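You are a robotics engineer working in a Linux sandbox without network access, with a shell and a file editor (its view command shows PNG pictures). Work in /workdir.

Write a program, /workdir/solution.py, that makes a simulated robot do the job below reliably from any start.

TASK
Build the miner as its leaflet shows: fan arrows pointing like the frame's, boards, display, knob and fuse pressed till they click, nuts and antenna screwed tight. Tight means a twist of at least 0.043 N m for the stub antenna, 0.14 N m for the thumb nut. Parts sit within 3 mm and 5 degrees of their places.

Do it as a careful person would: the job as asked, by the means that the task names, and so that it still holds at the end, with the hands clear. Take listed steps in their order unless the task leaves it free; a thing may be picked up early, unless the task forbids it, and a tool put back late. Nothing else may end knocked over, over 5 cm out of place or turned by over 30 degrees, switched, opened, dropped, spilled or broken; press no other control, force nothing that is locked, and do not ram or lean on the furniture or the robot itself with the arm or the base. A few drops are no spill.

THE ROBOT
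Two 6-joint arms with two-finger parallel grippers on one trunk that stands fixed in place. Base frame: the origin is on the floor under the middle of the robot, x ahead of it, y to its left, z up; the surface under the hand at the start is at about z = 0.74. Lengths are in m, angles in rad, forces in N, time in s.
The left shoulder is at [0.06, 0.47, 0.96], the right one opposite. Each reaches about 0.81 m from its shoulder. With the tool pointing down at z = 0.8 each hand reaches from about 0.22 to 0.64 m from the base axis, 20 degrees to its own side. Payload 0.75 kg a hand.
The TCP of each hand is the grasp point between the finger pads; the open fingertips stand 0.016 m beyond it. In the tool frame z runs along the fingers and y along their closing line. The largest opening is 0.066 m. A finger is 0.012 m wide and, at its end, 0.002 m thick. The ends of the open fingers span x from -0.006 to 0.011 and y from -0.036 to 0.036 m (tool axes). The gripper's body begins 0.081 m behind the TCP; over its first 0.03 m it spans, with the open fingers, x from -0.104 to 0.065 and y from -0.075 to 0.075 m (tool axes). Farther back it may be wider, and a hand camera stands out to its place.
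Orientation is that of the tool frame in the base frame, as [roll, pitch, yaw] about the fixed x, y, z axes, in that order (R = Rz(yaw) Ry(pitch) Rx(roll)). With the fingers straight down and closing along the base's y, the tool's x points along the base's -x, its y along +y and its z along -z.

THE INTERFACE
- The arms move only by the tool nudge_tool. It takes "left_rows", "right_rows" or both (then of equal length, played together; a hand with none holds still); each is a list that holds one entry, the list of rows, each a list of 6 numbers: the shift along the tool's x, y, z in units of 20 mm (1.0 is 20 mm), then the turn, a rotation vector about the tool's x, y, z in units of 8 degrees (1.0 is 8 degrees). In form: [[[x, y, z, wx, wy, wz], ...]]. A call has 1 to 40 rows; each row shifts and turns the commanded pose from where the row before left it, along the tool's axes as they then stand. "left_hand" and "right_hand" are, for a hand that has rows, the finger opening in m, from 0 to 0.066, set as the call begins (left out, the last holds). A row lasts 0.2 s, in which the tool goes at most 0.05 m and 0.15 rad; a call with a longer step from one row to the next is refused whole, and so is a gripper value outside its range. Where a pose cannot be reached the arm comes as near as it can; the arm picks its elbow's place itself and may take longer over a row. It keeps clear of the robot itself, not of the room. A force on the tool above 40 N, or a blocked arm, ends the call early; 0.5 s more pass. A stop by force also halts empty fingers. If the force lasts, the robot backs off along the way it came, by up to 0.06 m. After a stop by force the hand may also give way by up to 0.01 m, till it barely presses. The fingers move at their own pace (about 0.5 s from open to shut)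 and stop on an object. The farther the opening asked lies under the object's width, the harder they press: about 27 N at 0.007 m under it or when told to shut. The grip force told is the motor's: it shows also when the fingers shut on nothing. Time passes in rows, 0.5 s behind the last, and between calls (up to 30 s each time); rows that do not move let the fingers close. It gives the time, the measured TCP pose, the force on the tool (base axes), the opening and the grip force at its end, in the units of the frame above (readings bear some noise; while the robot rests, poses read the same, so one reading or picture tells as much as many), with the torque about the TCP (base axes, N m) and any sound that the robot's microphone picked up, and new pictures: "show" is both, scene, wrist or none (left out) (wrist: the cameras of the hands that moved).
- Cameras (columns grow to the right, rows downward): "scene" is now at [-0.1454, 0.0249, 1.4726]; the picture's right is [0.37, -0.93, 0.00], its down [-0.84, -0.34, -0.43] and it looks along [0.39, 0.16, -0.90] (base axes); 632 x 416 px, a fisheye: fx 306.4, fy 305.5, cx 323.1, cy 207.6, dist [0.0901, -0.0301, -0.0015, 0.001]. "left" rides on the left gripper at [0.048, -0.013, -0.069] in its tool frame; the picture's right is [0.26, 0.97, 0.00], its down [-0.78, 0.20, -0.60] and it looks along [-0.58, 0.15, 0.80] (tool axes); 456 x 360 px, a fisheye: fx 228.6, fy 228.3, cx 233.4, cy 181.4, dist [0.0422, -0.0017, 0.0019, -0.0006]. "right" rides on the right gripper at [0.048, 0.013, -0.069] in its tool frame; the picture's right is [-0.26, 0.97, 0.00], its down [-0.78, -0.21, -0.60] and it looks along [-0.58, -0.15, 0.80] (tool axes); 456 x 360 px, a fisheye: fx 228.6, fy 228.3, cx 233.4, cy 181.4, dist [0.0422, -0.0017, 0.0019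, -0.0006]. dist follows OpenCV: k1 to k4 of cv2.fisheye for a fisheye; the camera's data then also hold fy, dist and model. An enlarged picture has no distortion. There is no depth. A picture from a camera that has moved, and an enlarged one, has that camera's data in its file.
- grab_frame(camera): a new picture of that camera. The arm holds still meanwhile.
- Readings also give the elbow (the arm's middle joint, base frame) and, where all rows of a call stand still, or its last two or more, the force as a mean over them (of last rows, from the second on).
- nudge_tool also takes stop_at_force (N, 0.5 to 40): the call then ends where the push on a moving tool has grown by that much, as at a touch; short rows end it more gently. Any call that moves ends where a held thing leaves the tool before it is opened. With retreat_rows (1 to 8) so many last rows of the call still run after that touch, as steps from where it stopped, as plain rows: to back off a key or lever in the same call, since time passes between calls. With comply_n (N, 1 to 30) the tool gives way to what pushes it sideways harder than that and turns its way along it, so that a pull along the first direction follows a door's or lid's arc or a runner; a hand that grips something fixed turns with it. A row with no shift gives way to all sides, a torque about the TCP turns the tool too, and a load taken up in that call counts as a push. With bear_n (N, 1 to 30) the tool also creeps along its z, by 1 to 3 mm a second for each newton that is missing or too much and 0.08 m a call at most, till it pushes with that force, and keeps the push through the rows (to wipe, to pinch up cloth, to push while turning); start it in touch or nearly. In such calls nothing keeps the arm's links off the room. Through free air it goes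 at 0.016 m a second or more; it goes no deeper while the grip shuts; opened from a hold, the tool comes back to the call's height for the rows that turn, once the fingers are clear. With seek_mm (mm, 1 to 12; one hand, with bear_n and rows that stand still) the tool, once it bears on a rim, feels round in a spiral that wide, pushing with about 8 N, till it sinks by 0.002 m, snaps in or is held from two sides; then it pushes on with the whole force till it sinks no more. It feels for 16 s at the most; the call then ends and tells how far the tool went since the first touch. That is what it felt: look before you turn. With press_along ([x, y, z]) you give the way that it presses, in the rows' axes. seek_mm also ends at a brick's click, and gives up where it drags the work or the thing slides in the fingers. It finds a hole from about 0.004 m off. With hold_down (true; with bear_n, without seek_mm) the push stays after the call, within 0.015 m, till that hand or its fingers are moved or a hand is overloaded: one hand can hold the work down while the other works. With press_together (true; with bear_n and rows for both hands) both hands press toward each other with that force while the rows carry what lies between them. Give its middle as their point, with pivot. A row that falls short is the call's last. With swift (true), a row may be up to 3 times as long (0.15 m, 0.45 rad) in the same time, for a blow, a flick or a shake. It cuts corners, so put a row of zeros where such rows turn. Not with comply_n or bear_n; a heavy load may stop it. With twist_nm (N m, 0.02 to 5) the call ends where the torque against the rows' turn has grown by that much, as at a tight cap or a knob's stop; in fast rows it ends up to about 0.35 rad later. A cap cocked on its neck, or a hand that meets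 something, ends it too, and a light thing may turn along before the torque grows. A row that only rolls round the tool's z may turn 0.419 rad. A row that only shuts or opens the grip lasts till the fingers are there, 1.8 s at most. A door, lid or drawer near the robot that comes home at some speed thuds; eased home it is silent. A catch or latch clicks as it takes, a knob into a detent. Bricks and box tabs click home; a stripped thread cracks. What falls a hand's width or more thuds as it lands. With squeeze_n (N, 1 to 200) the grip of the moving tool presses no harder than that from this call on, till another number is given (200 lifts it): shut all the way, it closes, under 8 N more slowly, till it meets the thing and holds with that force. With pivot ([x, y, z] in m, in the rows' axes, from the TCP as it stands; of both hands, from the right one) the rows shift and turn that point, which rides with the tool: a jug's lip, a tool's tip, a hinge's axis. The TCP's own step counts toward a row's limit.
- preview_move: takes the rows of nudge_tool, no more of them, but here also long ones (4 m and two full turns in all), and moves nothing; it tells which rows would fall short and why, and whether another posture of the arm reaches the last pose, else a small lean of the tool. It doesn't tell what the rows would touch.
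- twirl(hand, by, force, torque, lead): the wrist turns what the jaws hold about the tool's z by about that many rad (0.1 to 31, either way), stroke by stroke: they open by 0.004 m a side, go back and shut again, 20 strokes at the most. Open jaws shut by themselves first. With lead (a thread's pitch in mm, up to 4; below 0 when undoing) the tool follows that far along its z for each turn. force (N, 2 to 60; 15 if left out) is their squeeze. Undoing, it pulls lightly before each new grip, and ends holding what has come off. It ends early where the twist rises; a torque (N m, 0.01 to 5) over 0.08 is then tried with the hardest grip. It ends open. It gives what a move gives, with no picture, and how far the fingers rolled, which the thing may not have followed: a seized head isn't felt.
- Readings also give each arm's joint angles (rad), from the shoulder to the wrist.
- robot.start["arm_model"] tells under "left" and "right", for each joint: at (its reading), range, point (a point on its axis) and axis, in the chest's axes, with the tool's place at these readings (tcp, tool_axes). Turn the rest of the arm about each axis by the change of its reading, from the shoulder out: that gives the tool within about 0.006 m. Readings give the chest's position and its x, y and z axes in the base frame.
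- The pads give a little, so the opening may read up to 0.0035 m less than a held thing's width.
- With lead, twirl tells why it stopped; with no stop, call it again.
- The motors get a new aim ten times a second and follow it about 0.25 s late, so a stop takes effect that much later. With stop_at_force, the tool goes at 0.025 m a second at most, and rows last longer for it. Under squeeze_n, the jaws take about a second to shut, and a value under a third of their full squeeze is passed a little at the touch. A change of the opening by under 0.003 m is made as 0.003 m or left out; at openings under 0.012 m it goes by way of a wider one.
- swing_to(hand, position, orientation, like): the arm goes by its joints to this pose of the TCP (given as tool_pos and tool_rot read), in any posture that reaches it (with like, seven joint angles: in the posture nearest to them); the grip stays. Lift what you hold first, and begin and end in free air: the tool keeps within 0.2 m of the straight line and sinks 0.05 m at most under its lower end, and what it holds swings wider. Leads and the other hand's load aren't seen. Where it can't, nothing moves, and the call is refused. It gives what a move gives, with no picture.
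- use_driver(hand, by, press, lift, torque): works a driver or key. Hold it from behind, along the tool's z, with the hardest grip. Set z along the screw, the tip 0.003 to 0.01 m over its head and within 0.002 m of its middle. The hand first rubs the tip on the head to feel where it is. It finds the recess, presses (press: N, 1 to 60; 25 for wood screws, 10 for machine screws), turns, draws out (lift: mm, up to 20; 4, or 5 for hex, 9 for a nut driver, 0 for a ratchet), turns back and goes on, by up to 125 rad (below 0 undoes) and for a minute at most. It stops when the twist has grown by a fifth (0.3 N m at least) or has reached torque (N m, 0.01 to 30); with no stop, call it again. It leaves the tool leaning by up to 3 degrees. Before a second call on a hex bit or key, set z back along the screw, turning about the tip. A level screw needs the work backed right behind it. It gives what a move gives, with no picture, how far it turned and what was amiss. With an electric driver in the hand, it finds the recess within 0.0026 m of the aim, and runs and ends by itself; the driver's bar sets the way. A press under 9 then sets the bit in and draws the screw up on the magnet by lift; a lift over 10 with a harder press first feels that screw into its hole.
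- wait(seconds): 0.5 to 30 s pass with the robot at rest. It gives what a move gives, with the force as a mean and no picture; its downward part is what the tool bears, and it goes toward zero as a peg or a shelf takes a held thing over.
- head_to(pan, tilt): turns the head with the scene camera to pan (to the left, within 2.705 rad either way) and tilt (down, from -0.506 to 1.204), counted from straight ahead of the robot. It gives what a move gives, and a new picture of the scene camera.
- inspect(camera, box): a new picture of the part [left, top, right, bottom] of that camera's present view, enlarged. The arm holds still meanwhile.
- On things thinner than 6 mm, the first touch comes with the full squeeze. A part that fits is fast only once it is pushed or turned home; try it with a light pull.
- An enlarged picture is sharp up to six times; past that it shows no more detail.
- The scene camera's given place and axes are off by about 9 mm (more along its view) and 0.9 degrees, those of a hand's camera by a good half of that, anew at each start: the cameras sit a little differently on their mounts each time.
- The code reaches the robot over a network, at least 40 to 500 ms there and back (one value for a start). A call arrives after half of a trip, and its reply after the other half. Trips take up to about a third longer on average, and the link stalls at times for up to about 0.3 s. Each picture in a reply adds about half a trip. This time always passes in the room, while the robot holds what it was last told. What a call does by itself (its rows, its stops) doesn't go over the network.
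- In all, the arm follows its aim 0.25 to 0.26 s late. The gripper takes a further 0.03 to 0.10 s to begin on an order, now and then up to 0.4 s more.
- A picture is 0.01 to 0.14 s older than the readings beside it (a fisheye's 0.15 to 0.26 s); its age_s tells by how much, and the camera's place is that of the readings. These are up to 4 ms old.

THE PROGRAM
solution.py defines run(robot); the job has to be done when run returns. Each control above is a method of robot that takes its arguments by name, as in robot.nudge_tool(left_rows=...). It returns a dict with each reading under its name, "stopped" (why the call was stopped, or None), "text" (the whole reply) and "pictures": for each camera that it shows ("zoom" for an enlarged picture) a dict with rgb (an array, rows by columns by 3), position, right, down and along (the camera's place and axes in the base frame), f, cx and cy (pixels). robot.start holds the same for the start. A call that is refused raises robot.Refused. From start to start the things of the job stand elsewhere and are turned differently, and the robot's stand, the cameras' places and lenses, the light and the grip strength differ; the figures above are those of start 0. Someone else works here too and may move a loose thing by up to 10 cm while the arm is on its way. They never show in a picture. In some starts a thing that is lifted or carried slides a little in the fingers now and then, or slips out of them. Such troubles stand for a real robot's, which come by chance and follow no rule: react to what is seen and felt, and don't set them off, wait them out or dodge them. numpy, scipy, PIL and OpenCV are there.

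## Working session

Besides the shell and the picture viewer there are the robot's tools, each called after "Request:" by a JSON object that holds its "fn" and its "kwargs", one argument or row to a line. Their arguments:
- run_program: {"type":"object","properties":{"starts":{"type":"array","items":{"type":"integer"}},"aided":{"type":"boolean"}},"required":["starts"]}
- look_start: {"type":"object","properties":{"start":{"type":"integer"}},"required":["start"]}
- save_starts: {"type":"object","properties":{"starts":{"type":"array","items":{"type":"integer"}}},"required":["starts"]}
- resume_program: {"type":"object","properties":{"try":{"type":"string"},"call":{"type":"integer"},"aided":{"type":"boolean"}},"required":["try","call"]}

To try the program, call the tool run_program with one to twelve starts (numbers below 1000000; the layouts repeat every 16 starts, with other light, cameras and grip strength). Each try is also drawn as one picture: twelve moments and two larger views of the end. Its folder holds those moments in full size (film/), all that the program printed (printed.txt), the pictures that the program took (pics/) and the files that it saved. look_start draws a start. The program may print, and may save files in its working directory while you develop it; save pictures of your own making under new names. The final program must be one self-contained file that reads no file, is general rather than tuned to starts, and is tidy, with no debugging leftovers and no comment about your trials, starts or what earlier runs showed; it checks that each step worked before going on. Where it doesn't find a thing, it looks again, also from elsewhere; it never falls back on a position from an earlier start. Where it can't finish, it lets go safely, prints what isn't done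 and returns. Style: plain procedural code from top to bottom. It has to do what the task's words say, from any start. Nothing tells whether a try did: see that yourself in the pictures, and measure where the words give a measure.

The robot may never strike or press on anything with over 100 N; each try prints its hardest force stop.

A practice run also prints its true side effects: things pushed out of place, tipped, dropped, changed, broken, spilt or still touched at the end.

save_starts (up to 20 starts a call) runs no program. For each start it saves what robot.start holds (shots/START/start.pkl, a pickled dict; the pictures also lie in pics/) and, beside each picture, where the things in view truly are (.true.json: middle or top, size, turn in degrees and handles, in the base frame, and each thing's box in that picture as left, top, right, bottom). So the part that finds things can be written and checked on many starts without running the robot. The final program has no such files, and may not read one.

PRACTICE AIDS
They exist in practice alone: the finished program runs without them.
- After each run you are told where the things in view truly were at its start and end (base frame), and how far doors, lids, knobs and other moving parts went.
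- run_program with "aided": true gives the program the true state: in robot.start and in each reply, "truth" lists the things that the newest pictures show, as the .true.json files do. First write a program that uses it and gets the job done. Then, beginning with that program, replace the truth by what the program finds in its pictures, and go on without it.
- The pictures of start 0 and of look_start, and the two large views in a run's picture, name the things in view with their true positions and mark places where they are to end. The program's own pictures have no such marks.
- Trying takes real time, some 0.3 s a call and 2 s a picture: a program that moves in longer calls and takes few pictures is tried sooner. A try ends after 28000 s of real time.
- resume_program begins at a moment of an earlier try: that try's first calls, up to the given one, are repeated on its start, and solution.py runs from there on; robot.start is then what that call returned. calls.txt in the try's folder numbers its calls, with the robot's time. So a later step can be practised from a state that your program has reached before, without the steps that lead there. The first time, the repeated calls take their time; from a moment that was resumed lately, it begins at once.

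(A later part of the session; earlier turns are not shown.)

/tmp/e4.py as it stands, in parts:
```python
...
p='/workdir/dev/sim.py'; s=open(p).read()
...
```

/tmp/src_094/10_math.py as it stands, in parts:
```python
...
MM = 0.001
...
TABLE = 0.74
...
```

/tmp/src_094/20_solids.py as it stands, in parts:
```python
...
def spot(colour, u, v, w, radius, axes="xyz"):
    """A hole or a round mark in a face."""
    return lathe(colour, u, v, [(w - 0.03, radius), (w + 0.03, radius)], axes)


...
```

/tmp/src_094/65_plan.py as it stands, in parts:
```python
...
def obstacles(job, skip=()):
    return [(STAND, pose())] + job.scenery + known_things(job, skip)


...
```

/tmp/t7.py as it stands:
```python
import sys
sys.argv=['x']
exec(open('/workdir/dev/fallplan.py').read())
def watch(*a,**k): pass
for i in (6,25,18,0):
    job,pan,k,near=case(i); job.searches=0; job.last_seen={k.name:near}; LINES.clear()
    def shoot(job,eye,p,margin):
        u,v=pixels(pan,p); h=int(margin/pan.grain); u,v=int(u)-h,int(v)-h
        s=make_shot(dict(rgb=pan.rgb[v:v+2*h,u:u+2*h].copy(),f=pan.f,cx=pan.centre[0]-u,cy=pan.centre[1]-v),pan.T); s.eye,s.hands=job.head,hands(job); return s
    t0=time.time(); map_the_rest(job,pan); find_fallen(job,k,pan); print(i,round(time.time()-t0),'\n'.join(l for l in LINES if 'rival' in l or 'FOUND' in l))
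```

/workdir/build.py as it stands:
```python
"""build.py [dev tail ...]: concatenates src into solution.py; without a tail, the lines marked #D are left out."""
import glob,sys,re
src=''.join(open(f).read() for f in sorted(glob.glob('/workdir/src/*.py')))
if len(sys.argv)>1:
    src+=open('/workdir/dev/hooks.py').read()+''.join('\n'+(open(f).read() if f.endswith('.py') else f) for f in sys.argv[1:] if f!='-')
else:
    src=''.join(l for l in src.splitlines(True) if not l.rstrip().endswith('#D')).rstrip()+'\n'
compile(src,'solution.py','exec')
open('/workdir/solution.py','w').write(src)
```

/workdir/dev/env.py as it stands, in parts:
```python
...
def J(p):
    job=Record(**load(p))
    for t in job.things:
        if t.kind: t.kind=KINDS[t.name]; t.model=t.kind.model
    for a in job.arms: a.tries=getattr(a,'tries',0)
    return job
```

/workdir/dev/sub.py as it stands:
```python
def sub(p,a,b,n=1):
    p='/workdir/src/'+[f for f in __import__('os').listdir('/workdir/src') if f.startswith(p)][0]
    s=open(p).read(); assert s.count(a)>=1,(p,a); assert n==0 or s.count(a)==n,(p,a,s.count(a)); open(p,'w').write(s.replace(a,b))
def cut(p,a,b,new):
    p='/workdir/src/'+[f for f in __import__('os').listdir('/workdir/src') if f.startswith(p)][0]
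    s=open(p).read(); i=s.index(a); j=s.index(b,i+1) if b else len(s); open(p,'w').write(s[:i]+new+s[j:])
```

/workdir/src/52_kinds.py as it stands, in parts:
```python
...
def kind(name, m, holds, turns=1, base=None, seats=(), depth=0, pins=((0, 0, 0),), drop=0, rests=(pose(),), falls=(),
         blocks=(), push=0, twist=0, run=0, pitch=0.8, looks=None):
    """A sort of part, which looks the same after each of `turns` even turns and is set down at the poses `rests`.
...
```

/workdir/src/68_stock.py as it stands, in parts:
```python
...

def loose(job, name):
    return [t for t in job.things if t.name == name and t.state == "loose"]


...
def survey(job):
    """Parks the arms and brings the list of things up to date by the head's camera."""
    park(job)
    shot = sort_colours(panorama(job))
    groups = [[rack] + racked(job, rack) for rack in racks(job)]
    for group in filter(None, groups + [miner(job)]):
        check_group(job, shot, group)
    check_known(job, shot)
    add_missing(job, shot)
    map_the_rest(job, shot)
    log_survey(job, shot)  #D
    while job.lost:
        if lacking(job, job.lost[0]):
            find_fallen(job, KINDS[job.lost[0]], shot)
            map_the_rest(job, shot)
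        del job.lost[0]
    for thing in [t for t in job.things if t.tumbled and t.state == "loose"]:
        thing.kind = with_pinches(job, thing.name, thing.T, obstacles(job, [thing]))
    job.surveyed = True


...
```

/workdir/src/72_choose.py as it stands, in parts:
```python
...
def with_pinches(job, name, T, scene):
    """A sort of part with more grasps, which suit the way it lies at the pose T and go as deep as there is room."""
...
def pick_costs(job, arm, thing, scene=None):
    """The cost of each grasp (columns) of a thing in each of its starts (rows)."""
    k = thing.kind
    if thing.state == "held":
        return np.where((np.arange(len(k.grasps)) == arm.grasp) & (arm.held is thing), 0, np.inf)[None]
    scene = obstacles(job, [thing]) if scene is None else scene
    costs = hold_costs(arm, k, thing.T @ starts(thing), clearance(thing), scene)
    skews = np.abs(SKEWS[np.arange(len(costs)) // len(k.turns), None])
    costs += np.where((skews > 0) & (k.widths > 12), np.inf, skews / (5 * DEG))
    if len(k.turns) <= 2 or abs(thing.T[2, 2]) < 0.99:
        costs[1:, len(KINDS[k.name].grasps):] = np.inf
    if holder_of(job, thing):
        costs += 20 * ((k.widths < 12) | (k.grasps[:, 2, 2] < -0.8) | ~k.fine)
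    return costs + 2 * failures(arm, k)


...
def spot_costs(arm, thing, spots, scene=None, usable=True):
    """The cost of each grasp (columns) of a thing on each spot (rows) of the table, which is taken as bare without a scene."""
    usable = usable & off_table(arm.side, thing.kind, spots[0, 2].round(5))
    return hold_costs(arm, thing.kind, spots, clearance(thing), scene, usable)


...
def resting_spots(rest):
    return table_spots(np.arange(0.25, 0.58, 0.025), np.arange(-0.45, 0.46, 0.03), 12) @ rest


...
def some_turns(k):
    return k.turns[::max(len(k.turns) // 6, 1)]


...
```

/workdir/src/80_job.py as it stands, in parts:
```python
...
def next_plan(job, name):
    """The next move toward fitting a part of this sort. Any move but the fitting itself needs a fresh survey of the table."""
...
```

```bash
cd /workdir && cat > /tmp/t8.py <<'EOF'
exec(open('/workdir/dev/env.py').read())
for cp in ('0202','0233'):
    job=J(f'095_start18/cp_{cp}*')
    t=[t for t in job.things if t.tumbled and t.state=='loose'][0]
    t.kind=with_pinches(job,t.name,t.T,obstacles(job,[t])); job.surveyed=True
    t0=time.time(); p=next_plan(job,'thumb nut'); print(t.T[:3,3],t.T[2,:3],p.action.__name__,p.cost,p.spot[:3,3],p.spot[2,:3],time.time()-t0)
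EOF
OMP_NUM_THREADS=1 python3 /tmp/t8.py 2>&1 | tail; timeout 500 python3 /tmp/t7.py 2>&1 | grep "FOUND\|Error\|line" | tail; python3 build.py "run = guarded(run)"
```

```text
[ 0.48 -0.03  0.75] [ 0.  0. -1.] set_down 41.05586561325757 [ 0.43 -0.09  0.75] [ 0.  0. -1.] 2.4860010147094727
[ 0.43 -0.09  0.75] [ 0.  0. -1.] set_down 40.024891466899255 [ 0.28 -0.21  0.75] [ 0.  0. -1.] 3.0739474296569824
  FOUND hash board [317.  49. 760.] up [0.03 0.91 0.41] snapped False False 0.85
  FOUND bus bar [467. -85. 744.] up [0. 0. 1.] snapped True False 1.04
  FOUND thumb nut [ 613. -394.  748.] up [ 0.66 -0.    0.75] snapped False False 1.21
  FOUND knob [423.  88. 756.] up [0.04 0.   1.  ] snapped False False 0.48
```

```bash
cd /workdir && cat > /tmp/t8.py <<'EOF'
exec(open('/workdir/dev/env.py').read())
job=J(f'095_start18/cp_0233*')
t=[t for t in job.things if t.tumbled and t.state=='loose'][0]
scene=obstacles(job,[t])
t.kind=with_pinches(job,t.name,t.T,scene); job.surveyed=True; k=t.kind
spots=resting_spots(k.falls[1])
then=Record(**{**vars(t), "kind": with_pinches(job, k.name, spots[0], [])})
print(k.extra[11:], then.kind.extra[11:])
for arm in job.arms:
    print(arm.name,'pick',pick_costs(job,arm,t).min(0)[11:])
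    print('  side',spot_costs(arm,t,resting_spots(k.falls[0])).min(0)[11:])
    print('  side then',spot_costs(arm,then,resting_spots(k.falls[0])).min(0)[11:])
    print('  at then',np.min([spot_costs(arm,then,t.T[None]@tu,scene)[0] for tu in some_turns(k)],0)[11:])
EOF
OMP_NUM_THREADS=1 python3 /tmp/t8.py 2>&1 | tail -30
```

```text
[ 2.  2. inf  2. inf  2. inf inf inf  2. inf  2. inf  2. inf inf inf inf inf inf inf inf inf inf inf inf inf inf inf inf inf inf inf inf inf inf] [2.   2.   2.   2.   2.   2.   3.44  inf  inf 2.   2.   2.   2.   2.   2.   3.44  inf  inf  inf  inf  inf  inf  inf  inf  inf  inf  inf  inf  inf  inf  inf  inf  inf  inf  inf  inf]
left pick [inf inf inf inf inf inf inf inf inf inf inf inf inf inf inf inf inf inf inf inf inf inf inf inf inf inf inf inf inf inf inf inf inf inf inf inf]
  side [inf inf inf inf inf inf inf inf inf inf inf inf inf inf inf inf inf inf inf inf inf inf inf inf inf inf inf inf inf inf inf inf inf inf inf inf]
  side then [ inf  inf  inf  inf 6.84  inf 6.54  inf  inf  inf  inf  inf  inf  inf 5.1   inf  inf  inf  inf  inf  inf  inf  inf  inf  inf  inf  inf  inf  inf  inf  inf  inf  inf  inf  inf  inf]
  at then [inf inf inf inf inf inf inf inf inf inf inf inf inf inf inf inf inf inf inf inf inf inf inf inf inf inf inf inf inf inf inf inf inf inf inf inf]
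right pick [2.03 2.67  inf 3.99  inf 5.41  inf  inf  inf 2.03  inf 2.67  inf 3.99  inf  inf  inf  inf  inf  inf  inf  inf  inf  inf  inf  inf  inf  inf  inf  inf  inf  inf  inf  inf  inf  inf]
  side [inf inf inf inf inf inf inf inf inf inf inf inf inf inf inf inf inf inf inf inf inf inf inf inf inf inf inf inf inf inf inf inf inf inf inf inf]
  side then [ inf  inf  inf  inf 6.84  inf 6.54  inf  inf  inf  inf  inf  inf  inf 5.1   inf  inf  inf  inf  inf  inf  inf  inf  inf  inf  inf  inf  inf  inf  inf  inf  inf  inf  inf  inf  inf]
  at then [2.03 2.67 2.67 3.99 3.99 5.41  inf  inf  inf 2.03 2.67 2.67 3.99 3.99 5.41  inf  inf  inf  inf  inf  inf  inf  inf  inf  inf  inf  inf  inf  inf  inf  inf  inf  inf  inf  inf  inf]
```

```bash
cd /workdir && cat > /tmp/e3.py <<'EOF'
exec(open('/workdir/dev/sub.py').read())
sub('72','''    if len(k.turns) <= 2 or abs(thing.T[2, 2]) < 0.99:
''','''    if not on_its_end(thing):
''')
sub('68','''def loose(job, name):''','''def on_its_end(thing):
    """Whether a round thing stands on the table on one of its ends, so that it can be taken from any side."""
    return len(thing.kind.turns) > 2 and abs(thing.T[2, 2]) > 0.99 and thing.T[2, 3] < TABLE + 40 * MM


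def loose(job, name):''')
sub('68','''with_pinches(job, thing.name, thing.T, obstacles(job, [thing]))''','''with_pinches(job, thing.name, thing.T, [] if on_its_end(thing) else obstacles(job, [thing]))''')
EOF
python3 /tmp/e3.py; cat > /tmp/t8.py <<'EOF'
exec(open('/workdir/dev/env.py').read())
for cp in ('0202','0233'):
    job=J(f'095_start18/cp_{cp}*')
    t=[t for t in job.things if t.tumbled and t.state=='loose'][0]
    t.kind=with_pinches(job,t.name,t.T,[] if on_its_end(t) else obstacles(job,[t])); job.surveyed=True
    t0=time.time(); p=next_plan(job,'thumb nut'); print(t.T[:3,3],t.T[2,:3],p.action.__name__,p.cost,p.spot[:3,3],p.spot[2,:3],time.time()-t0)
EOF
OMP_NUM_THREADS=1 python3 /tmp/t8.py 2>&1 | tail; python3 build.py "run = guarded(run)"; cp -r src /tmp/src_096
```

```text
[ 0.48 -0.03  0.75] [ 0.  0. -1.] set_down 19.284532548598456 [ 0.33 -0.19  0.75] [1. 0. 0.] 4.482473850250244
[ 0.43 -0.09  0.75] [ 0.  0. -1.] set_down 19.1292103701319 [ 0.33 -0.19  0.75] [1. 0. 0.] 4.954556465148926
```

Request:
{"fn": "run_program", "kwargs": {
  "starts": [150,151,152,153,154,155]
}}

```text
start 150: the program ran to its end; ended at 2012 s after 1141 calls; force stops 0; side effects: none; picture: runs/096_start150/film.png
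truly, at the start (base frame, m): miner frame middle [0.421, 0.119, 0.786], turned 52.0 degrees; case fan middle [0.361, 0.546, 0.77], turned -33.0 degrees; case fan middle [0.28, 0.375, 0.77], turned 102.0 degrees; fan guard middle [0.418, 0.367, 0.78], turned -88.0 degrees; fan guard middle [0.446, 0.368, 0.78], turned -88.0 degrees; copper bus bar middle [0.282, 0.074, 0.744], turned -117.0 degrees; copper bus bar middle [0.535, -0.236, 0.744], turned -162.0 degrees; side panel middle [0.473, 0.369, 0.784], turned -88.0 degrees; side panel middle [0.501, 0.37, 0.784], turned -88.0 degrees; top deck middle [0.391, -0.12, 0.766], turned 87.0 degrees; hash board middle [0.212, 0.229, 0.78], turned -96.0 degrees; hash board middle [0.247, 0.225, 0.78], turned -96.0 degrees; hash board middle [0.283, 0.222, 0.78], turned -96.0 degrees; thumb nut middle [0.384, -0.339, 0.746], turned -147.0 degrees; thumb nut middle [0.497, -0.343, 0.746], turned 92.0 degrees; control board middle [0.553, -0.304, 0.748], turned 71.0 degrees
truly, at the end (base frame, m): miner frame middle [0.246, 0.001, 0.786], turned 90.0 degrees; case fan middle [0.247, -0.065, 0.784], turned 91.0 degrees; case fan middle [0.246, 0.068, 0.784], turned 91.0 degrees; fan guard middle [0.246, 0.082, 0.789], turned -180.0 degrees; fan guard middle [0.247, -0.079, 0.789], turned 1.0 degrees; copper bus bar middle [0.246, -0.028, 0.819], turned -89.0 degrees; copper bus bar middle [0.246, 0.032, 0.819], turned -90.0 degrees; side panel middle [0.206, 0.001, 0.785], turned 91.0 degrees; side panel middle [0.286, 0.002, 0.785], turned 91.0 degrees; top deck middle [0.246, 0.001, 0.838], turned 90.0 degrees; hash board middle [0.228, 0.001, 0.786], turned 91.0 degrees; hash board middle [0.272, 0.002, 0.786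], turned 91.0 degrees; hash board middle [0.25, 0.001, 0.786], turned 90.0 degrees; thumb nut middle [0.208, 0.071, 0.833], turned -122.0 degrees; thumb nut middle [0.285, -0.068, 0.833], turned 17.0 degrees; control board middle [0.262, -0.005, 0.842], turned 90.0 degrees
The miner is built.

start 151: the program ran to its end; ended at 2118 s after 1149 calls; force stops 0; side effects: none; picture: runs/096_start151/film.png
truly, at the start (base frame, m): miner frame middle [0.509, 0.061, 0.786], turned -78.0 degrees; case fan middle [0.316, 0.42, 0.77], turned -42.0 degrees; case fan middle [0.406, 0.507, 0.77], turned 30.0 degrees; fan guard middle [0.446, 0.312, 0.78], turned -104.0 degrees; fan guard middle [0.473, 0.305, 0.78], turned -104.0 degrees; copper bus bar middle [0.414, 0.018, 0.744], turned 1.0 degrees; copper bus bar middle [0.403, -0.427, 0.744], turned -75.0 degrees; side panel middle [0.5, 0.298, 0.784], turned -104.0 degrees; side panel middle [0.527, 0.291, 0.784], turned -104.0 degrees; top deck middle [0.483, -0.195, 0.766], turned -98.0 degrees; hash board middle [0.253, 0.207, 0.78], turned -87.0 degrees; hash board middle [0.289, 0.209, 0.78], turned -87.0 degrees; hash board middle [0.325, 0.211, 0.78], turned -87.0 degrees; thumb nut middle [0.353, 0.115, 0.746], turned 177.0 degrees; control board middle [0.368, 0.043, 0.748], turned 101.0 degrees; display module middle [0.562, -0.336, 0.744], turned 92.0 degrees
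truly, at the end (base frame, m): miner frame middle [0.274, -0.003, 0.786], turned 76.0 degrees; case fan middle [0.291, 0.061, 0.784], turned 76.0 degrees; case fan middle [0.258, -0.068, 0.784], turned 76.0 degrees; fan guard middle [0.294, 0.075, 0.789], turned 166.0 degrees; fan guard middle [0.255, -0.082, 0.789], turned -14.0 degrees; copper bus bar middle [0.282, 0.025, 0.819], turned 76.0 degrees; side panel middle [0.236, 0.006, 0.785], turned 76.0 degrees; side panel middle [0.312, -0.013, 0.785], turned -104.0 degrees; top deck middle [0.274, -0.002, 0.838], turned 76.0 degrees; hash board middle [0.278, -0.004, 0.786], turned 76.0 degrees; hash board middle [0.257, 0.001, 0.786], turned 76.0 degrees; hash board middle [0.299, -0.01, 0.786], turned 76.0 degrees; thumb nut middle [0.294, -0.08, 0.833], turned -72.0 degrees; thumb nut middle [0.255, 0.074, 0.833], turned 7.0 degrees; control board middle [0.288, -0.012, 0.842], turned 76.0 degrees; display module middle [0.285, -0.022, 0.842], turned 76.0 degrees
The miner is built.

start 152: the program ran to its end; ended at 2155 s after 1120 calls; force stops 0; side effects: none; picture: runs/096_start152/film.png
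truly, at the start (base frame, m): miner frame middle [0.415, 0.0, 0.786], turned -90.0 degrees; case fan middle [0.374, 0.339, 0.77], turned -18.0 degrees; case fan middle [0.672, 0.359, 0.77], turned -86.0 degrees; fan guard middle [0.462, 0.257, 0.78], turned -81.0 degrees; fan guard middle [0.489, 0.261, 0.78], turned -81.0 degrees; copper bus bar middle [0.314, -0.068, 0.744], turned 87.0 degrees; copper bus bar middle [0.372, -0.22, 0.744], turned -52.0 degrees; side panel middle [0.517, 0.266, 0.784], turned -81.0 degrees; side panel middle [0.545, 0.27, 0.784], turned -81.0 degrees; top deck middle [0.694, -0.261, 0.761], turned 29.0 degrees; hash board middle [0.259, 0.162, 0.78], turned -89.0 degrees; hash board middle [0.295, 0.162, 0.78], turned -89.0 degrees; hash board middle [0.331, 0.163, 0.78], turned -89.0 degrees; thumb nut middle [0.499, 0.094, 0.746], turned 157.0 degrees; thumb nut middle [0.53, -0.327, 0.746], turned -166.0 degrees; control board middle [0.511, -0.023, 0.748], turned -13.0 degrees
truly, at the end (base frame, m): miner frame middle [0.314, 0.022, 0.786], turned -2.0 degrees; case fan middle [0.248, 0.025, 0.784], turned -3.0 degrees; case fan middle [0.381, 0.02, 0.784], turned -3.0 degrees; fan guard middle [0.234, 0.025, 0.789], turned 88.0 degrees; fan guard middle [0.395, 0.019, 0.789], turned 88.0 degrees; copper bus bar middle [0.285, 0.024, 0.819], turned 178.0 degrees; copper bus bar middle [0.345, 0.021, 0.819], turned 177.0 degrees; side panel middle [0.316, 0.062, 0.785], turned -2.0 degrees; side panel middle [0.313, -0.017, 0.785], turned -2.0 degrees; top deck middle [0.314, 0.022, 0.838], turned -3.0 degrees; hash board middle [0.314, 0.018, 0.786], turned -2.0 degrees; hash board middle [0.315, 0.04, 0.786], turned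 -2.0 degrees; hash board middle [0.313, -0.004, 0.786], turned -2.0 degrees; thumb nut middle [0.386, 0.057, 0.833], turned 104.0 degrees; thumb nut middle [0.243, -0.013, 0.833], turned 132.0 degrees; control board middle [0.308, 0.006, 0.842], turned -3.0 degrees
The miner is built.

start 153: the program ran to its end; ended at 2031 s after 1149 calls; force stops 0; side effects: none; picture: runs/096_start153/film.png
truly, at the start (base frame, m): miner frame middle [0.426, 0.095, 0.786], turned 21.0 degrees; case fan middle [0.573, 0.47, 0.77], turned 173.0 degrees; case fan middle [0.443, 0.467, 0.77], turned 115.0 degrees; fan guard middle [0.415, 0.343, 0.78], turned -99.0 degrees; fan guard middle [0.443, 0.339, 0.78], turned -99.0 degrees; copper bus bar middle [0.377, -0.199, 0.744], turned -160.0 degrees; side panel middle [0.47, 0.335, 0.784], turned -99.0 degrees; side panel middle [0.498, 0.331, 0.784], turned -99.0 degrees; top deck middle [0.409, -0.065, 0.764], turned 17.0 degrees; hash board middle [0.253, 0.303, 0.78], turned -58.0 degrees; hash board middle [0.283, 0.322, 0.78], turned -58.0 degrees; hash board middle [0.314, 0.342, 0.78], turned -58.0 degrees; thumb nut middle [0.409, -0.388, 0.746], turned -98.0 degrees; thumb nut middle [0.662, -0.222, 0.746], turned -156.0 degrees; control board middle [0.609, -0.245, 0.748], turned 29.0 degrees; display module middle [0.533, -0.409, 0.744], turned -78.0 degrees
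truly, at the end (base frame, m): miner frame middle [0.3, 0.035, 0.786], turned 32.0 degrees; case fan middle [0.357, 0.07, 0.784], turned 32.0 degrees; case fan middle [0.244, -0.001, 0.784], turned 32.0 degrees; fan guard middle [0.369, 0.077, 0.789], turned 122.0 degrees; fan guard middle [0.232, -0.008, 0.789], turned 122.0 degrees; copper bus bar middle [0.275, 0.018, 0.819], turned -148.0 degrees; side panel middle [0.279, 0.068, 0.785], turned 32.0 degrees; side panel middle [0.321, 0.001, 0.785], turned 32.0 degrees; top deck middle [0.301, 0.035, 0.838], turned 32.0 degrees; hash board middle [0.302, 0.032, 0.786], turned 32.0 degrees; hash board middle [0.29, 0.05, 0.786], turned 32.0 degrees; hash board middle [0.314, 0.013, 0.786], turned 32.0 degrees; thumb nut middle [0.261, -0.035, 0.833], turned -173.0 degrees; thumb nut middle [0.339, 0.104, 0.833], turned 175.0 degrees; control board middle [0.304, 0.018, 0.842], turned 32.0 degrees; display module middle [0.295, 0.013, 0.842], turned 31.0 degrees
The miner is built.

start 154: the program ran to its end; ended at 2227 s after 1142 calls; force stops 0; side effects: none; picture: runs/096_start154/film.png
truly, at the start (base frame, m): miner frame middle [0.418, 0.038, 0.786], turned -157.0 degrees; case fan middle [0.413, 0.396, 0.77], turned 73.0 degrees; case fan middle [0.517, 0.47, 0.77], turned -53.0 degrees; fan guard middle [0.444, 0.266, 0.78], turned -95.0 degrees; fan guard middle [0.472, 0.264, 0.78], turned -95.0 degrees; copper bus bar middle [0.532, -0.063, 0.744], turned 97.0 degrees; copper bus bar middle [0.265, -0.38, 0.744], turned 164.0 degrees; side panel middle [0.5, 0.262, 0.784], turned -95.0 degrees; side panel middle [0.528, 0.259, 0.784], turned -95.0 degrees; top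 deck middle [0.425, -0.276, 0.761], turned -100.0 degrees; hash board middle [0.293, 0.265, 0.78], turned -97.0 degrees; hash board middle [0.329, 0.26, 0.78], turned -97.0 degrees; hash board middle [0.365, 0.256, 0.78], turned -97.0 degrees; thumb nut middle [0.547, 0.113, 0.746], turned 85.0 degrees; thumb nut middle [0.418, -0.101, 0.746], turned 98.0 degrees; control board middle [0.3, -0.476, 0.748], turned 93.0 degrees
truly, at the end (base frame, m): miner frame middle [0.274, 0.037, 0.786], turned 87.0 degrees; case fan middle [0.27, -0.03, 0.784], turned 87.0 degrees; case fan middle [0.278, 0.103, 0.784], turned 87.0 degrees; fan guard middle [0.278, 0.117, 0.789], turned 177.0 degrees; fan guard middle [0.27, -0.044, 0.789], turned -3.0 degrees; side panel middle [0.234, 0.039, 0.785], turned 87.0 degrees; side panel middle [0.314, 0.034, 0.785], turned 87.0 degrees; top deck middle [0.273, 0.036, 0.838], turned 87.0 degrees; hash board middle [0.277, 0.036, 0.786], turned 87.0 degrees; hash board middle [0.256, 0.038, 0.786], turned 87.0 degrees; hash board middle [0.299, 0.035, 0.786], turned 87.0 degrees; thumb nut middle [0.24, 0.109, 0.833], turned 63.0 degrees; thumb nut middle [0.308, -0.035, 0.833], turned 63.0 degrees; control board middle [0.289, 0.029, 0.842], turned 87.0 degrees; display module middle [0.289, 0.019, 0.842], turned 86.0 degrees; speed knob middle [0.288, 0.049, 0.847], turned 137.0 degrees
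The miner is built.

start 155: the program ran to its end; ended at 2162 s after 1158 calls; force stops 0; side effects: none; picture: runs/096_start155/film.png
truly, at the start (base frame, m): miner frame middle [0.415, -0.05, 0.786], turned -90.0 degrees; case fan middle [0.381, 0.318, 0.77], turned 86.0 degrees; case fan middle [0.668, 0.258, 0.77], turned 77.0 degrees; fan guard middle [0.453, 0.163, 0.78], turned -114.0 degrees; fan guard middle [0.478, 0.152, 0.78], turned -114.0 degrees; copper bus bar middle [0.41, -0.292, 0.744], turned 93.0 degrees; copper bus bar middle [0.276, -0.155, 0.744], turned 26.0 degrees; side panel middle [0.504, 0.14, 0.784], turned -114.0 degrees; side panel middle [0.529, 0.129, 0.784], turned -114.0 degrees; top deck middle [0.525, -0.048, 0.754], turned -90.0 degrees; hash board middle [0.233, 0.142, 0.78], turned -77.0 degrees; hash board middle [0.268, 0.15, 0.78], turned -77.0 degrees; hash board middle [0.303, 0.158, 0.78], turned -77.0 degrees; thumb nut middle [0.553, -0.165, 0.746], turned -52.0 degrees; thumb nut middle [0.296, -0.077, 0.746], turned 12.0 degrees; control board middle [0.516, -0.34, 0.758], turned -144.0 degrees
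truly, at the end (base frame, m): miner frame middle [0.295, -0.027, 0.786], turned -18.0 degrees; case fan middle [0.232, -0.006, 0.784], turned -18.0 degrees; case fan middle [0.358, -0.047, 0.784], turned -17.0 degrees; fan guard middle [0.218, -0.002, 0.789], turned 72.0 degrees; fan guard middle [0.372, -0.051, 0.789], turned -107.0 degrees; copper bus bar middle [0.266, -0.017, 0.819], turned -18.0 degrees; copper bus bar middle [0.323, -0.035, 0.819], turned 162.0 degrees; side panel middle [0.307, 0.012, 0.785], turned -18.0 degrees; side panel middle [0.283, -0.064, 0.785], turned -18.0 degrees; top deck middle [0.295, -0.027, 0.838], turned -18.0 degrees; hash board middle [0.294, -0.03, 0.786], turned -18.0 degrees; hash board middle [0.301, -0.009, 0.786], turned -17.0 degrees; hash board middle [0.287, -0.051, 0.786], turned -17.0 degrees; thumb nut middle [0.373, -0.011, 0.833], turned -137.0 degrees; thumb nut middle [0.217, -0.042, 0.833], turned -1.0 degrees; control board middle [0.284, -0.04, 0.842], turned -18.0 degrees
The miner is built.
```

```bash
cd /workdir; cat dev/ev.sh; dev/ev.sh 096 170 | grep -v "call \|HAND at"; ls runs/096_start150 | grep -v "^o[0-9]\|^s[0-9]\|^cp_\|^p[0-9]"
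```

```text
#!/bin/bash
# ev.sh RUN: one line of events per start
for d in /workdir/runs/$1*; do echo "== $(basename $d) L$(( ${d##*start} % 16 )) $(tail -1 $d/log.txt | cut -c1-6) fitted $(grep -c FITTED $d/log.txt) pokes $(grep -c poked $d/log.txt)"
grep -E "INJECT|FOUND|TROUBLE|ERROR|DRAW|REFUSED|gone|stopped|thud|crack|STUCK|HAND" $d/log.txt | sed -E 's/ +/ /g; s/; the commanded pose.*//; s/line [0-9]+, in //g' | cut -c1-${2:-190}; done
== 096_start150 L6 [1422] fitted 19 pokes 20
[ 166] DRAW board rack [7.7 0. 0. ] [71.16 69.18 68.39 67.15 65.99]
== 096_start151 L7 [1614] fitted 19 pokes 19
[1496] TROUBLE the fuse has slipped from the right hand
[1528] FOUND fuse [ 357. -102. 742.] up [0. 1. 0.] snapped True False 1.48
== 096_start152 L8 [1539] fitted 19 pokes 19
== 096_start153 L9 [1528] fitted 19 pokes 20
== 096_start154 L10 [1593] fitted 19 pokes 19
== 096_start155 L11 [1536] fitted 19 pokes 19
[ 257] TROUBLE the frame has slipped from the right hand
[1231] TROUBLE the control board is not where it was
calls.txt
film
film.png
log.txt
pics
printed.txt
solution.py
```

View /workdir/runs/096_start150/film.png

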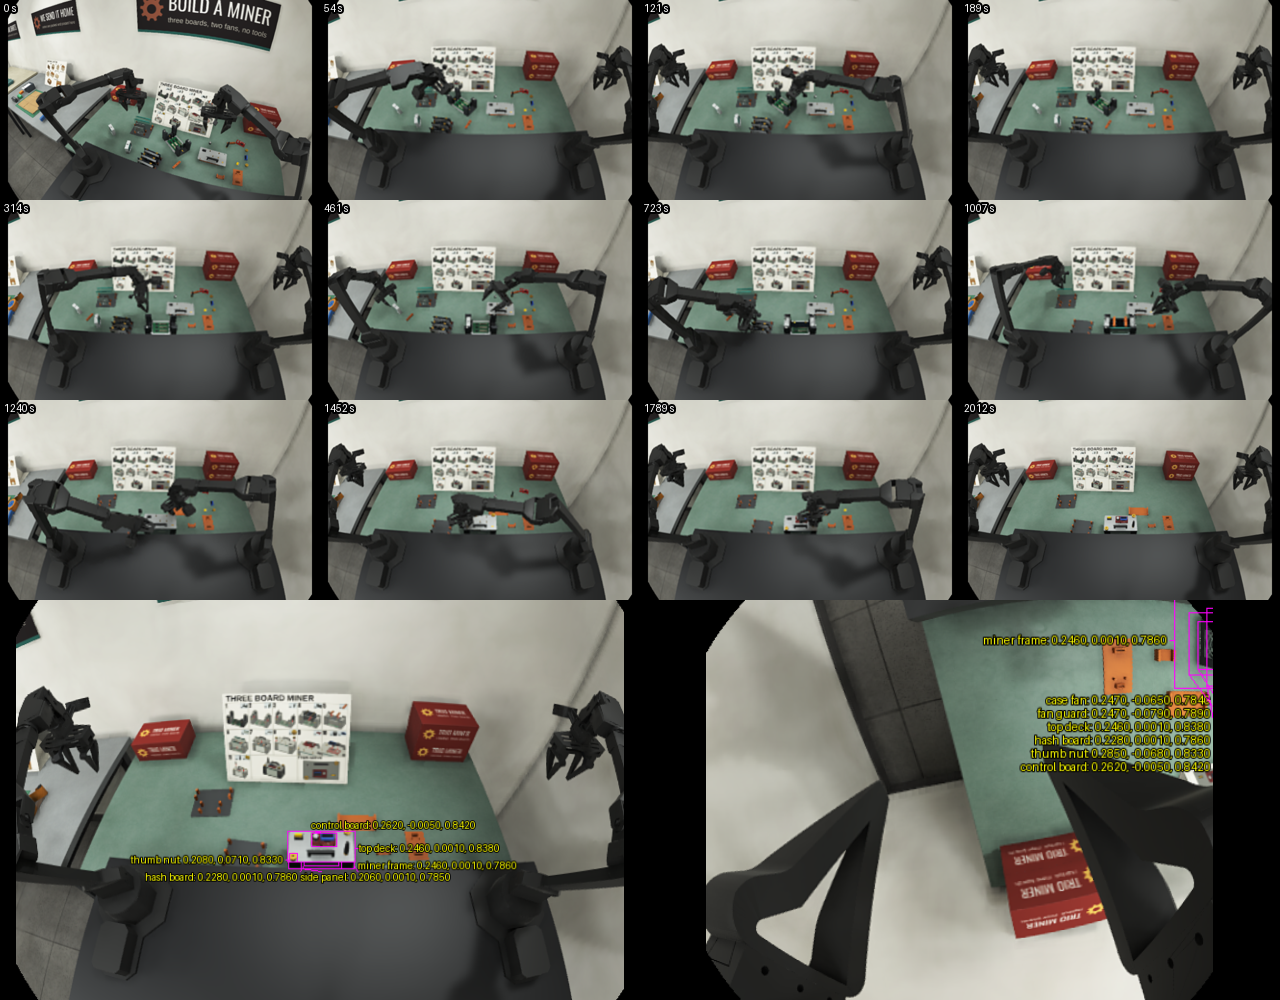

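Request:
{"fn": "run_program", "kwargs": {
  "starts": [156,157,158,159,160,161]
}}

```text
start 156: the program ran to its end; ended at 2459 s after 1427 calls; force stops 0; side effects: none; picture: runs/097_start156/film.png
truly, at the start (base frame, m): miner frame middle [0.533, 0.154, 0.786], turned 178.0 degrees; case fan middle [0.367, 0.487, 0.77], turned 79.0 degrees; case fan middle [0.473, 0.401, 0.77], turned -98.0 degrees; fan guard middle [0.487, 0.285, 0.78], turned -90.0 degrees; fan guard middle [0.515, 0.285, 0.78], turned -90.0 degrees; copper bus bar middle [0.55, 0.016, 0.744], turned -123.0 degrees; copper bus bar middle [0.452, -0.25, 0.744], turned 61.0 degrees; side panel middle [0.543, 0.285, 0.784], turned -90.0 degrees; side panel middle [0.571, 0.285, 0.784], turned -90.0 degrees; top deck middle [0.477, -0.047, 0.758], turned -151.0 degrees; hash board middle [0.265, 0.138, 0.78], turned -102.0 degrees; hash board middle [0.3, 0.131, 0.78], turned -102.0 degrees; hash board middle [0.335, 0.123, 0.78], turned -102.0 degrees; thumb nut middle [0.421, 0.087, 0.746], turned -90.0 degrees; thumb nut middle [0.449, -0.351, 0.746], turned -104.0 degrees; control board middle [0.561, -0.173, 0.751], turned -175.0 degrees
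truly, at the end (base frame, m): miner frame middle [0.299, -0.041, 0.786], turned 6.0 degrees; case fan middle [0.233, -0.048, 0.784], turned 7.0 degrees; case fan middle [0.365, -0.034, 0.784], turned 6.0 degrees; fan guard middle [0.218, -0.05, 0.789], turned 97.0 degrees; fan guard middle [0.379, -0.032, 0.789], turned -84.0 degrees; copper bus bar middle [0.268, -0.044, 0.819], turned -174.0 degrees; side panel middle [0.294, -0.002, 0.785], turned 6.0 degrees; side panel middle [0.303, -0.08, 0.785], turned 6.0 degrees; top deck middle [0.299, -0.041, 0.838], turned 6.0 degrees; hash board middle [0.299, -0.044, 0.786], turned 7.0 degrees; hash board middle [0.297, -0.022, 0.786], turned 6.0 degrees; hash board middle [0.302, -0.066, 0.786], turned 6.0 degrees; thumb nut middle [0.233, -0.086, 0.833], turned 113.0 degrees; thumb nut middle [0.364, 0.005, 0.833], turned -159.0 degrees; control board middle [0.294, -0.057, 0.842], turned 7.0 degrees; display module middle [0.284, -0.059, 0.842], turned 6.0 degrees
Stopped: the fuse is stuck in its holder
Not fitted: fuse (1)

start 157: the program ran to its end; ended at 2409 s after 1151 calls; force stops 0; side effects: none; picture: runs/097_start157/film.png
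truly, at the start (base frame, m): miner frame middle [0.434, -0.042, 0.786], turned 58.0 degrees; case fan middle [0.401, 0.441, 0.77], turned 115.0 degrees; case fan middle [0.502, 0.396, 0.77], turned -36.0 degrees; fan guard middle [0.454, 0.252, 0.78], turned -111.0 degrees; fan guard middle [0.48, 0.242, 0.78], turned -111.0 degrees; copper bus bar middle [0.352, -0.236, 0.744], turned 157.0 degrees; copper bus bar middle [0.452, -0.298, 0.744], turned 16.0 degrees; side panel middle [0.506, 0.232, 0.784], turned -111.0 degrees; side panel middle [0.532, 0.222, 0.784], turned -111.0 degrees; top deck middle [0.472, -0.53, 0.754], turned -6.0 degrees; hash board middle [0.278, 0.167, 0.78], turned -117.0 degrees; hash board middle [0.31, 0.151, 0.78], turned -117.0 degrees; hash board middle [0.342, 0.135, 0.78], turned -117.0 degrees; thumb nut middle [0.607, 0.029, 0.746], turned 90.0 degrees; thumb nut middle [0.511, -0.395, 0.746], turned -81.0 degrees; control board middle [0.271, -0.283, 0.751], turned 159.0 degrees
truly, at the end (base frame, m): miner frame middle [0.29, 0.0, 0.786], turned 178.0 degrees; case fan middle [0.357, -0.002, 0.784], turned 178.0 degrees; fan guard middle [0.209, 0.003, 0.789], turned 88.0 degrees; fan guard middle [0.371, -0.003, 0.789], turned -92.0 degrees; copper bus bar middle [0.261, 0.001, 0.819], turned -3.0 degrees; copper bus bar middle [0.32, -0.001, 0.819], turned 178.0 degrees; side panel middle [0.292, 0.04, 0.785], turned 178.0 degrees; side panel middle [0.289, -0.04, 0.785], turned -2.0 degrees; top deck middle [0.29, -0.001, 0.838], turned 178.0 degrees; hash board middle [0.29, 0.004, 0.786], turned 178.0 degrees; hash board middle [0.29, -0.018, 0.786], turned 178.0 degrees; hash board middle [0.291, 0.026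, 0.786], turned 178.0 degrees; thumb nut middle [0.362, 0.036, 0.833], turned 19.0 degrees; thumb nut middle [0.219, -0.035, 0.833], turned -149.0 degrees; control board middle [0.296, 0.015, 0.842], turned 178.0 degrees; display module middle [0.306, 0.015, 0.842], turned 178.0 degrees
The miner is built.

start 158: the program ran to its end; ended at 2213 s after 1175 calls; force stops 0; side effects: none; picture: runs/097_start158/film.png
truly, at the start (base frame, m): miner frame middle [0.415, -0.1, 0.786], turned -90.0 degrees; case fan middle [0.396, 0.284, 0.77], turned 166.0 degrees; case fan middle [0.53, 0.304, 0.77], turned -47.0 degrees; fan guard middle [0.456, 0.129, 0.78], turned -82.0 degrees; fan guard middle [0.483, 0.132, 0.78], turned -82.0 degrees; copper bus bar middle [0.284, -0.057, 0.744], turned 91.0 degrees; copper bus bar middle [0.537, -0.106, 0.744], turned -17.0 degrees; side panel middle [0.511, 0.136, 0.784], turned -82.0 degrees; side panel middle [0.539, 0.14, 0.784], turned -82.0 degrees; top deck middle [0.424, -0.573, 0.754], turned -5.0 degrees; hash board middle [0.258, 0.107, 0.78], turned -61.0 degrees; hash board middle [0.29, 0.125, 0.78], turned -61.0 degrees; hash board middle [0.321, 0.142, 0.78], turned -61.0 degrees; thumb nut middle [0.349, -0.244, 0.746], turned -41.0 degrees; thumb nut middle [0.418, -0.374, 0.746], turned 48.0 degrees; control board middle [0.594, -0.377, 0.748], turned 123.0 degrees
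truly, at the end (base frame, m): miner frame middle [0.294, -0.011, 0.786], turned -1.0 degrees; case fan middle [0.228, -0.009, 0.784], turned -1.0 degrees; case fan middle [0.36, -0.012, 0.784], turned -1.0 degrees; fan guard middle [0.213, -0.008, 0.789], turned 89.0 degrees; fan guard middle [0.375, -0.012, 0.789], turned -91.0 degrees; copper bus bar middle [0.324, -0.011, 0.819], turned -1.0 degrees; side panel middle [0.295, 0.029, 0.785], turned -1.0 degrees; side panel middle [0.293, -0.05, 0.785], turned -1.0 degrees; top deck middle [0.294, -0.011, 0.838], turned -2.0 degrees; hash board middle [0.294, -0.014, 0.786], turned -1.0 degrees; hash board middle [0.295, 0.008, 0.786], turned -1.0 degrees; hash board middle [0.294, -0.036, 0.786], turned -1.0 degrees; thumb nut middle [0.365, 0.026, 0.833], turned -54.0 degrees; thumb nut middle [0.223, -0.047, 0.833], turned -24.0 degrees; control board middle [0.287, -0.026, 0.842], turned -2.0 degrees; display module middle [0.277, -0.026, 0.843], turned -2.0 degrees
The miner is built.

start 159: the program ran to its end; ended at 2023 s after 1107 calls; force stops 0; side effects: none; picture: runs/097_start159/film.png
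truly, at the start (base frame, m): miner frame middle [0.332, -0.088, 0.786], turned -114.0 degrees; case fan middle [0.513, 0.281, 0.77], turned -132.0 degrees; case fan middle [0.301, 0.298, 0.77], turned -121.0 degrees; fan guard middle [0.45, 0.119, 0.78], turned -71.0 degrees; fan guard middle [0.476, 0.128, 0.78], turned -71.0 degrees; copper bus bar middle [0.615, -0.4, 0.744], turned -139.0 degrees; copper bus bar middle [0.447, -0.451, 0.744], turned 161.0 degrees; side panel middle [0.502, 0.137, 0.784], turned -71.0 degrees; side panel middle [0.529, 0.146, 0.784], turned -71.0 degrees; top deck middle [0.489, -0.261, 0.766], turned -88.0 degrees; hash board middle [0.288, 0.133, 0.78], turned -66.0 degrees; hash board middle [0.321, 0.148, 0.78], turned -66.0 degrees; hash board middle [0.354, 0.162, 0.78], turned -66.0 degrees; thumb nut middle [0.476, -0.119, 0.746], turned 174.0 degrees; thumb nut middle [0.413, -0.56, 0.746], turned 54.0 degrees; control board middle [0.473, -0.563, 0.748], turned 81.0 degrees
truly, at the end (base frame, m): miner frame middle [0.292, -0.033, 0.786], turned -1.0 degrees; case fan middle [0.226, -0.032, 0.784], turned -1.0 degrees; case fan middle [0.358, -0.035, 0.784], turned -1.0 degrees; fan guard middle [0.211, -0.032, 0.789], turned 89.0 degrees; fan guard middle [0.373, -0.035, 0.789], turned -91.0 degrees; copper bus bar middle [0.262, -0.033, 0.819], turned -1.0 degrees; side panel middle [0.293, 0.006, 0.785], turned -1.0 degrees; side panel middle [0.291, -0.073, 0.785], turned -1.0 degrees; top deck middle [0.292, -0.034, 0.838], turned -1.0 degrees; hash board middle [0.292, -0.037, 0.786], turned -1.0 degrees; hash board middle [0.292, -0.015, 0.786], turned -1.0 degrees; hash board middle [0.291, -0.059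, 0.786], turned -1.0 degrees; thumb nut middle [0.363, 0.003, 0.833], turned 147.0 degrees; thumb nut middle [0.221, -0.07, 0.833], turned 14.0 degrees; control board middle [0.286, -0.049, 0.842], turned -1.0 degrees; display module middle [0.275, -0.049, 0.842], turned -1.0 degrees
The miner is built.

start 160: the program ran to its end; ended at 2306 s after 1165 calls; force stops 0; side effects: none; picture: runs/097_start160/film.png
truly, at the start (base frame, m): miner frame middle [0.415, 0.1, 0.786], turned -90.0 degrees; case fan middle [0.554, 0.406, 0.77], turned -65.0 degrees; case fan middle [0.279, 0.442, 0.77], turned -6.0 degrees; fan guard middle [0.402, 0.287, 0.78], turned -96.0 degrees; fan guard middle [0.43, 0.285, 0.78], turned -96.0 degrees; copper bus bar middle [0.508, -0.003, 0.744], turned 111.0 degrees; copper bus bar middle [0.516, 0.052, 0.744], turned -116.0 degrees; side panel middle [0.457, 0.282, 0.784], turned -96.0 degrees; side panel middle [0.485, 0.279, 0.784], turned -96.0 degrees; top deck middle [0.47, -0.131, 0.766], turned -95.0 degrees; hash board middle [0.212, 0.251, 0.78], turned -103.0 degrees; hash board middle [0.248, 0.243, 0.78], turned -103.0 degrees; hash board middle [0.283, 0.235, 0.78], turned -103.0 degrees; thumb nut middle [0.565, -0.134, 0.746], turned 134.0 degrees; control board middle [0.36, -0.132, 0.748], turned 22.0 degrees; display module middle [0.61, -0.321, 0.744], turned 60.0 degrees
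truly, at the end (base frame, m): miner frame middle [0.272, 0.047, 0.786], turned 89.0 degrees; case fan middle [0.272, 0.114, 0.784], turned 89.0 degrees; case fan middle [0.27, -0.019, 0.784], turned 89.0 degrees; fan guard middle [0.272, 0.128, 0.789], turned 179.0 degrees; fan guard middle [0.27, -0.033, 0.789], turned -1.0 degrees; copper bus bar middle [0.271, 0.017, 0.819], turned 90.0 degrees; copper bus bar middle [0.272, 0.077, 0.819], turned 89.0 degrees; side panel middle [0.232, 0.048, 0.785], turned 89.0 degrees; side panel middle [0.311, 0.046, 0.785], turned 89.0 degrees; top deck middle [0.271, 0.047, 0.838], turned 89.0 degrees; hash board middle [0.253, 0.047, 0.786], turned 89.0 degrees; hash board middle [0.297, 0.047, 0.786], turned 89.0 degrees; hash board middle [0.275, 0.047, 0.786], turned 89.0 degrees; thumb nut middle [0.234, 0.118, 0.833], turned -73.0 degrees; control board middle [0.287, 0.041, 0.842], turned 89.0 degrees; display module middle [0.287, 0.031, 0.843], turned 89.0 degrees
The miner is built.

start 161: the program ran to its end; ended at 2664 s after 1300 calls; force stops 0; side effects: none; picture: runs/097_start161/film.png
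truly, at the start (base frame, m): miner frame middle [0.464, -0.045, 0.786], turned -47.0 degrees; case fan middle [0.278, 0.193, 0.77], turned 158.0 degrees; case fan middle [0.326, 0.386, 0.77], turned 111.0 degrees; fan guard middle [0.443, 0.18, 0.78], turned -101.0 degrees; fan guard middle [0.471, 0.175, 0.78], turned -101.0 degrees; copper bus bar middle [0.456, -0.37, 0.744], turned 20.0 degrees; copper bus bar middle [0.29, -0.539, 0.744], turned 178.0 degrees; side panel middle [0.498, 0.17, 0.784], turned -101.0 degrees; side panel middle [0.526, 0.165, 0.784], turned -101.0 degrees; top deck middle [0.274, -0.244, 0.76], turned -59.0 degrees; hash board middle [0.239, 0.076, 0.78], turned -117.0 degrees; hash board middle [0.271, 0.06, 0.78], turned -117.0 degrees; hash board middle [0.303, 0.044, 0.78], turned -117.0 degrees; thumb nut middle [0.527, -0.167, 0.746], turned 77.0 degrees; control board middle [0.601, -0.346, 0.748], turned -150.0 degrees; display module middle [0.684, -0.41, 0.744], turned -43.0 degrees
truly, at the end (base frame, m): miner frame middle [0.395, -0.02, 0.786], turned 73.0 degrees; case fan middle [0.415, 0.044, 0.784], turned 73.0 degrees; case fan middle [0.376, -0.084, 0.784], turned 73.0 degrees; fan guard middle [0.419, 0.058, 0.789], turned -17.0 degrees; fan guard middle [0.372, -0.097, 0.789], turned -17.0 degrees; side panel middle [0.357, -0.008, 0.785], turned -107.0 degrees; side panel middle [0.433, -0.031, 0.785], turned -107.0 degrees; top deck middle [0.395, -0.02, 0.838], turned 73.0 degrees; hash board middle [0.378, -0.014, 0.786], turned 73.0 degrees; hash board middle [0.42, -0.027, 0.786], turned 73.0 degrees; hash board middle [0.399, -0.021, 0.786], turned 73.0 degrees; thumb nut middle [0.379, 0.058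, 0.833], turned 90.0 degrees; thumb nut middle [0.411, -0.098, 0.833], turned 134.0 degrees; control board middle [0.409, -0.03, 0.842], turned 73.0 degrees; display module middle [0.406, -0.04, 0.842], turned 74.0 degrees; speed knob middle [0.413, -0.01, 0.847], turned 99.0 degrees
The miner is built.
```

```bash
cd /workdir; dev/ev.sh 097 170 | grep -v "call \|HAND at"
```

```text
== 097_start156 L12 [1647] fitted 18 pokes 18
[1434] TROUBLE the fuse is stuck in its holder
[1452] TROUBLE the fuse is stuck in its holder
[1470] TROUBLE the fuse is stuck in its holder
[1490] TROUBLE the fuse is stuck in its holder
[1510] TROUBLE the fuse is stuck in its holder
[1529] TROUBLE the fuse is stuck in its holder
[1549] TROUBLE the fuse is stuck in its holder
[1570] TROUBLE the fuse is stuck in its holder
[1589] TROUBLE the fuse is stuck in its holder
[1607] TROUBLE the fuse is stuck in its holder
[1628] TROUBLE the fuse is stuck in its holder
[1647] TROUBLE the fuse is stuck in its holder
[1647] STUCK the fuse is stuck in its holder
== 097_start157 L13 [1587] fitted 19 pokes 19
== 097_start158 L14 [1531] fitted 19 pokes 21
[ 189] TROUBLE the bus bar is not where it was
== 097_start159 L15 [1365] fitted 19 pokes 20
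== 097_start160 L0 [1506] fitted 19 pokes 19
[ 168] DRAW board rack [8.77 0. 0. ] [62. 62.79 62. 63.58 62. ]
== 097_start161 L1 [1706] fitted 19 pokes 19
[ 310] TROUBLE the fan is not where it was
[ 410] TROUBLE a fan is not to be found
[ 455] FOUND fan [251. -56. 750.] up [-1. 0. 0.] snapped True False 0.64
```

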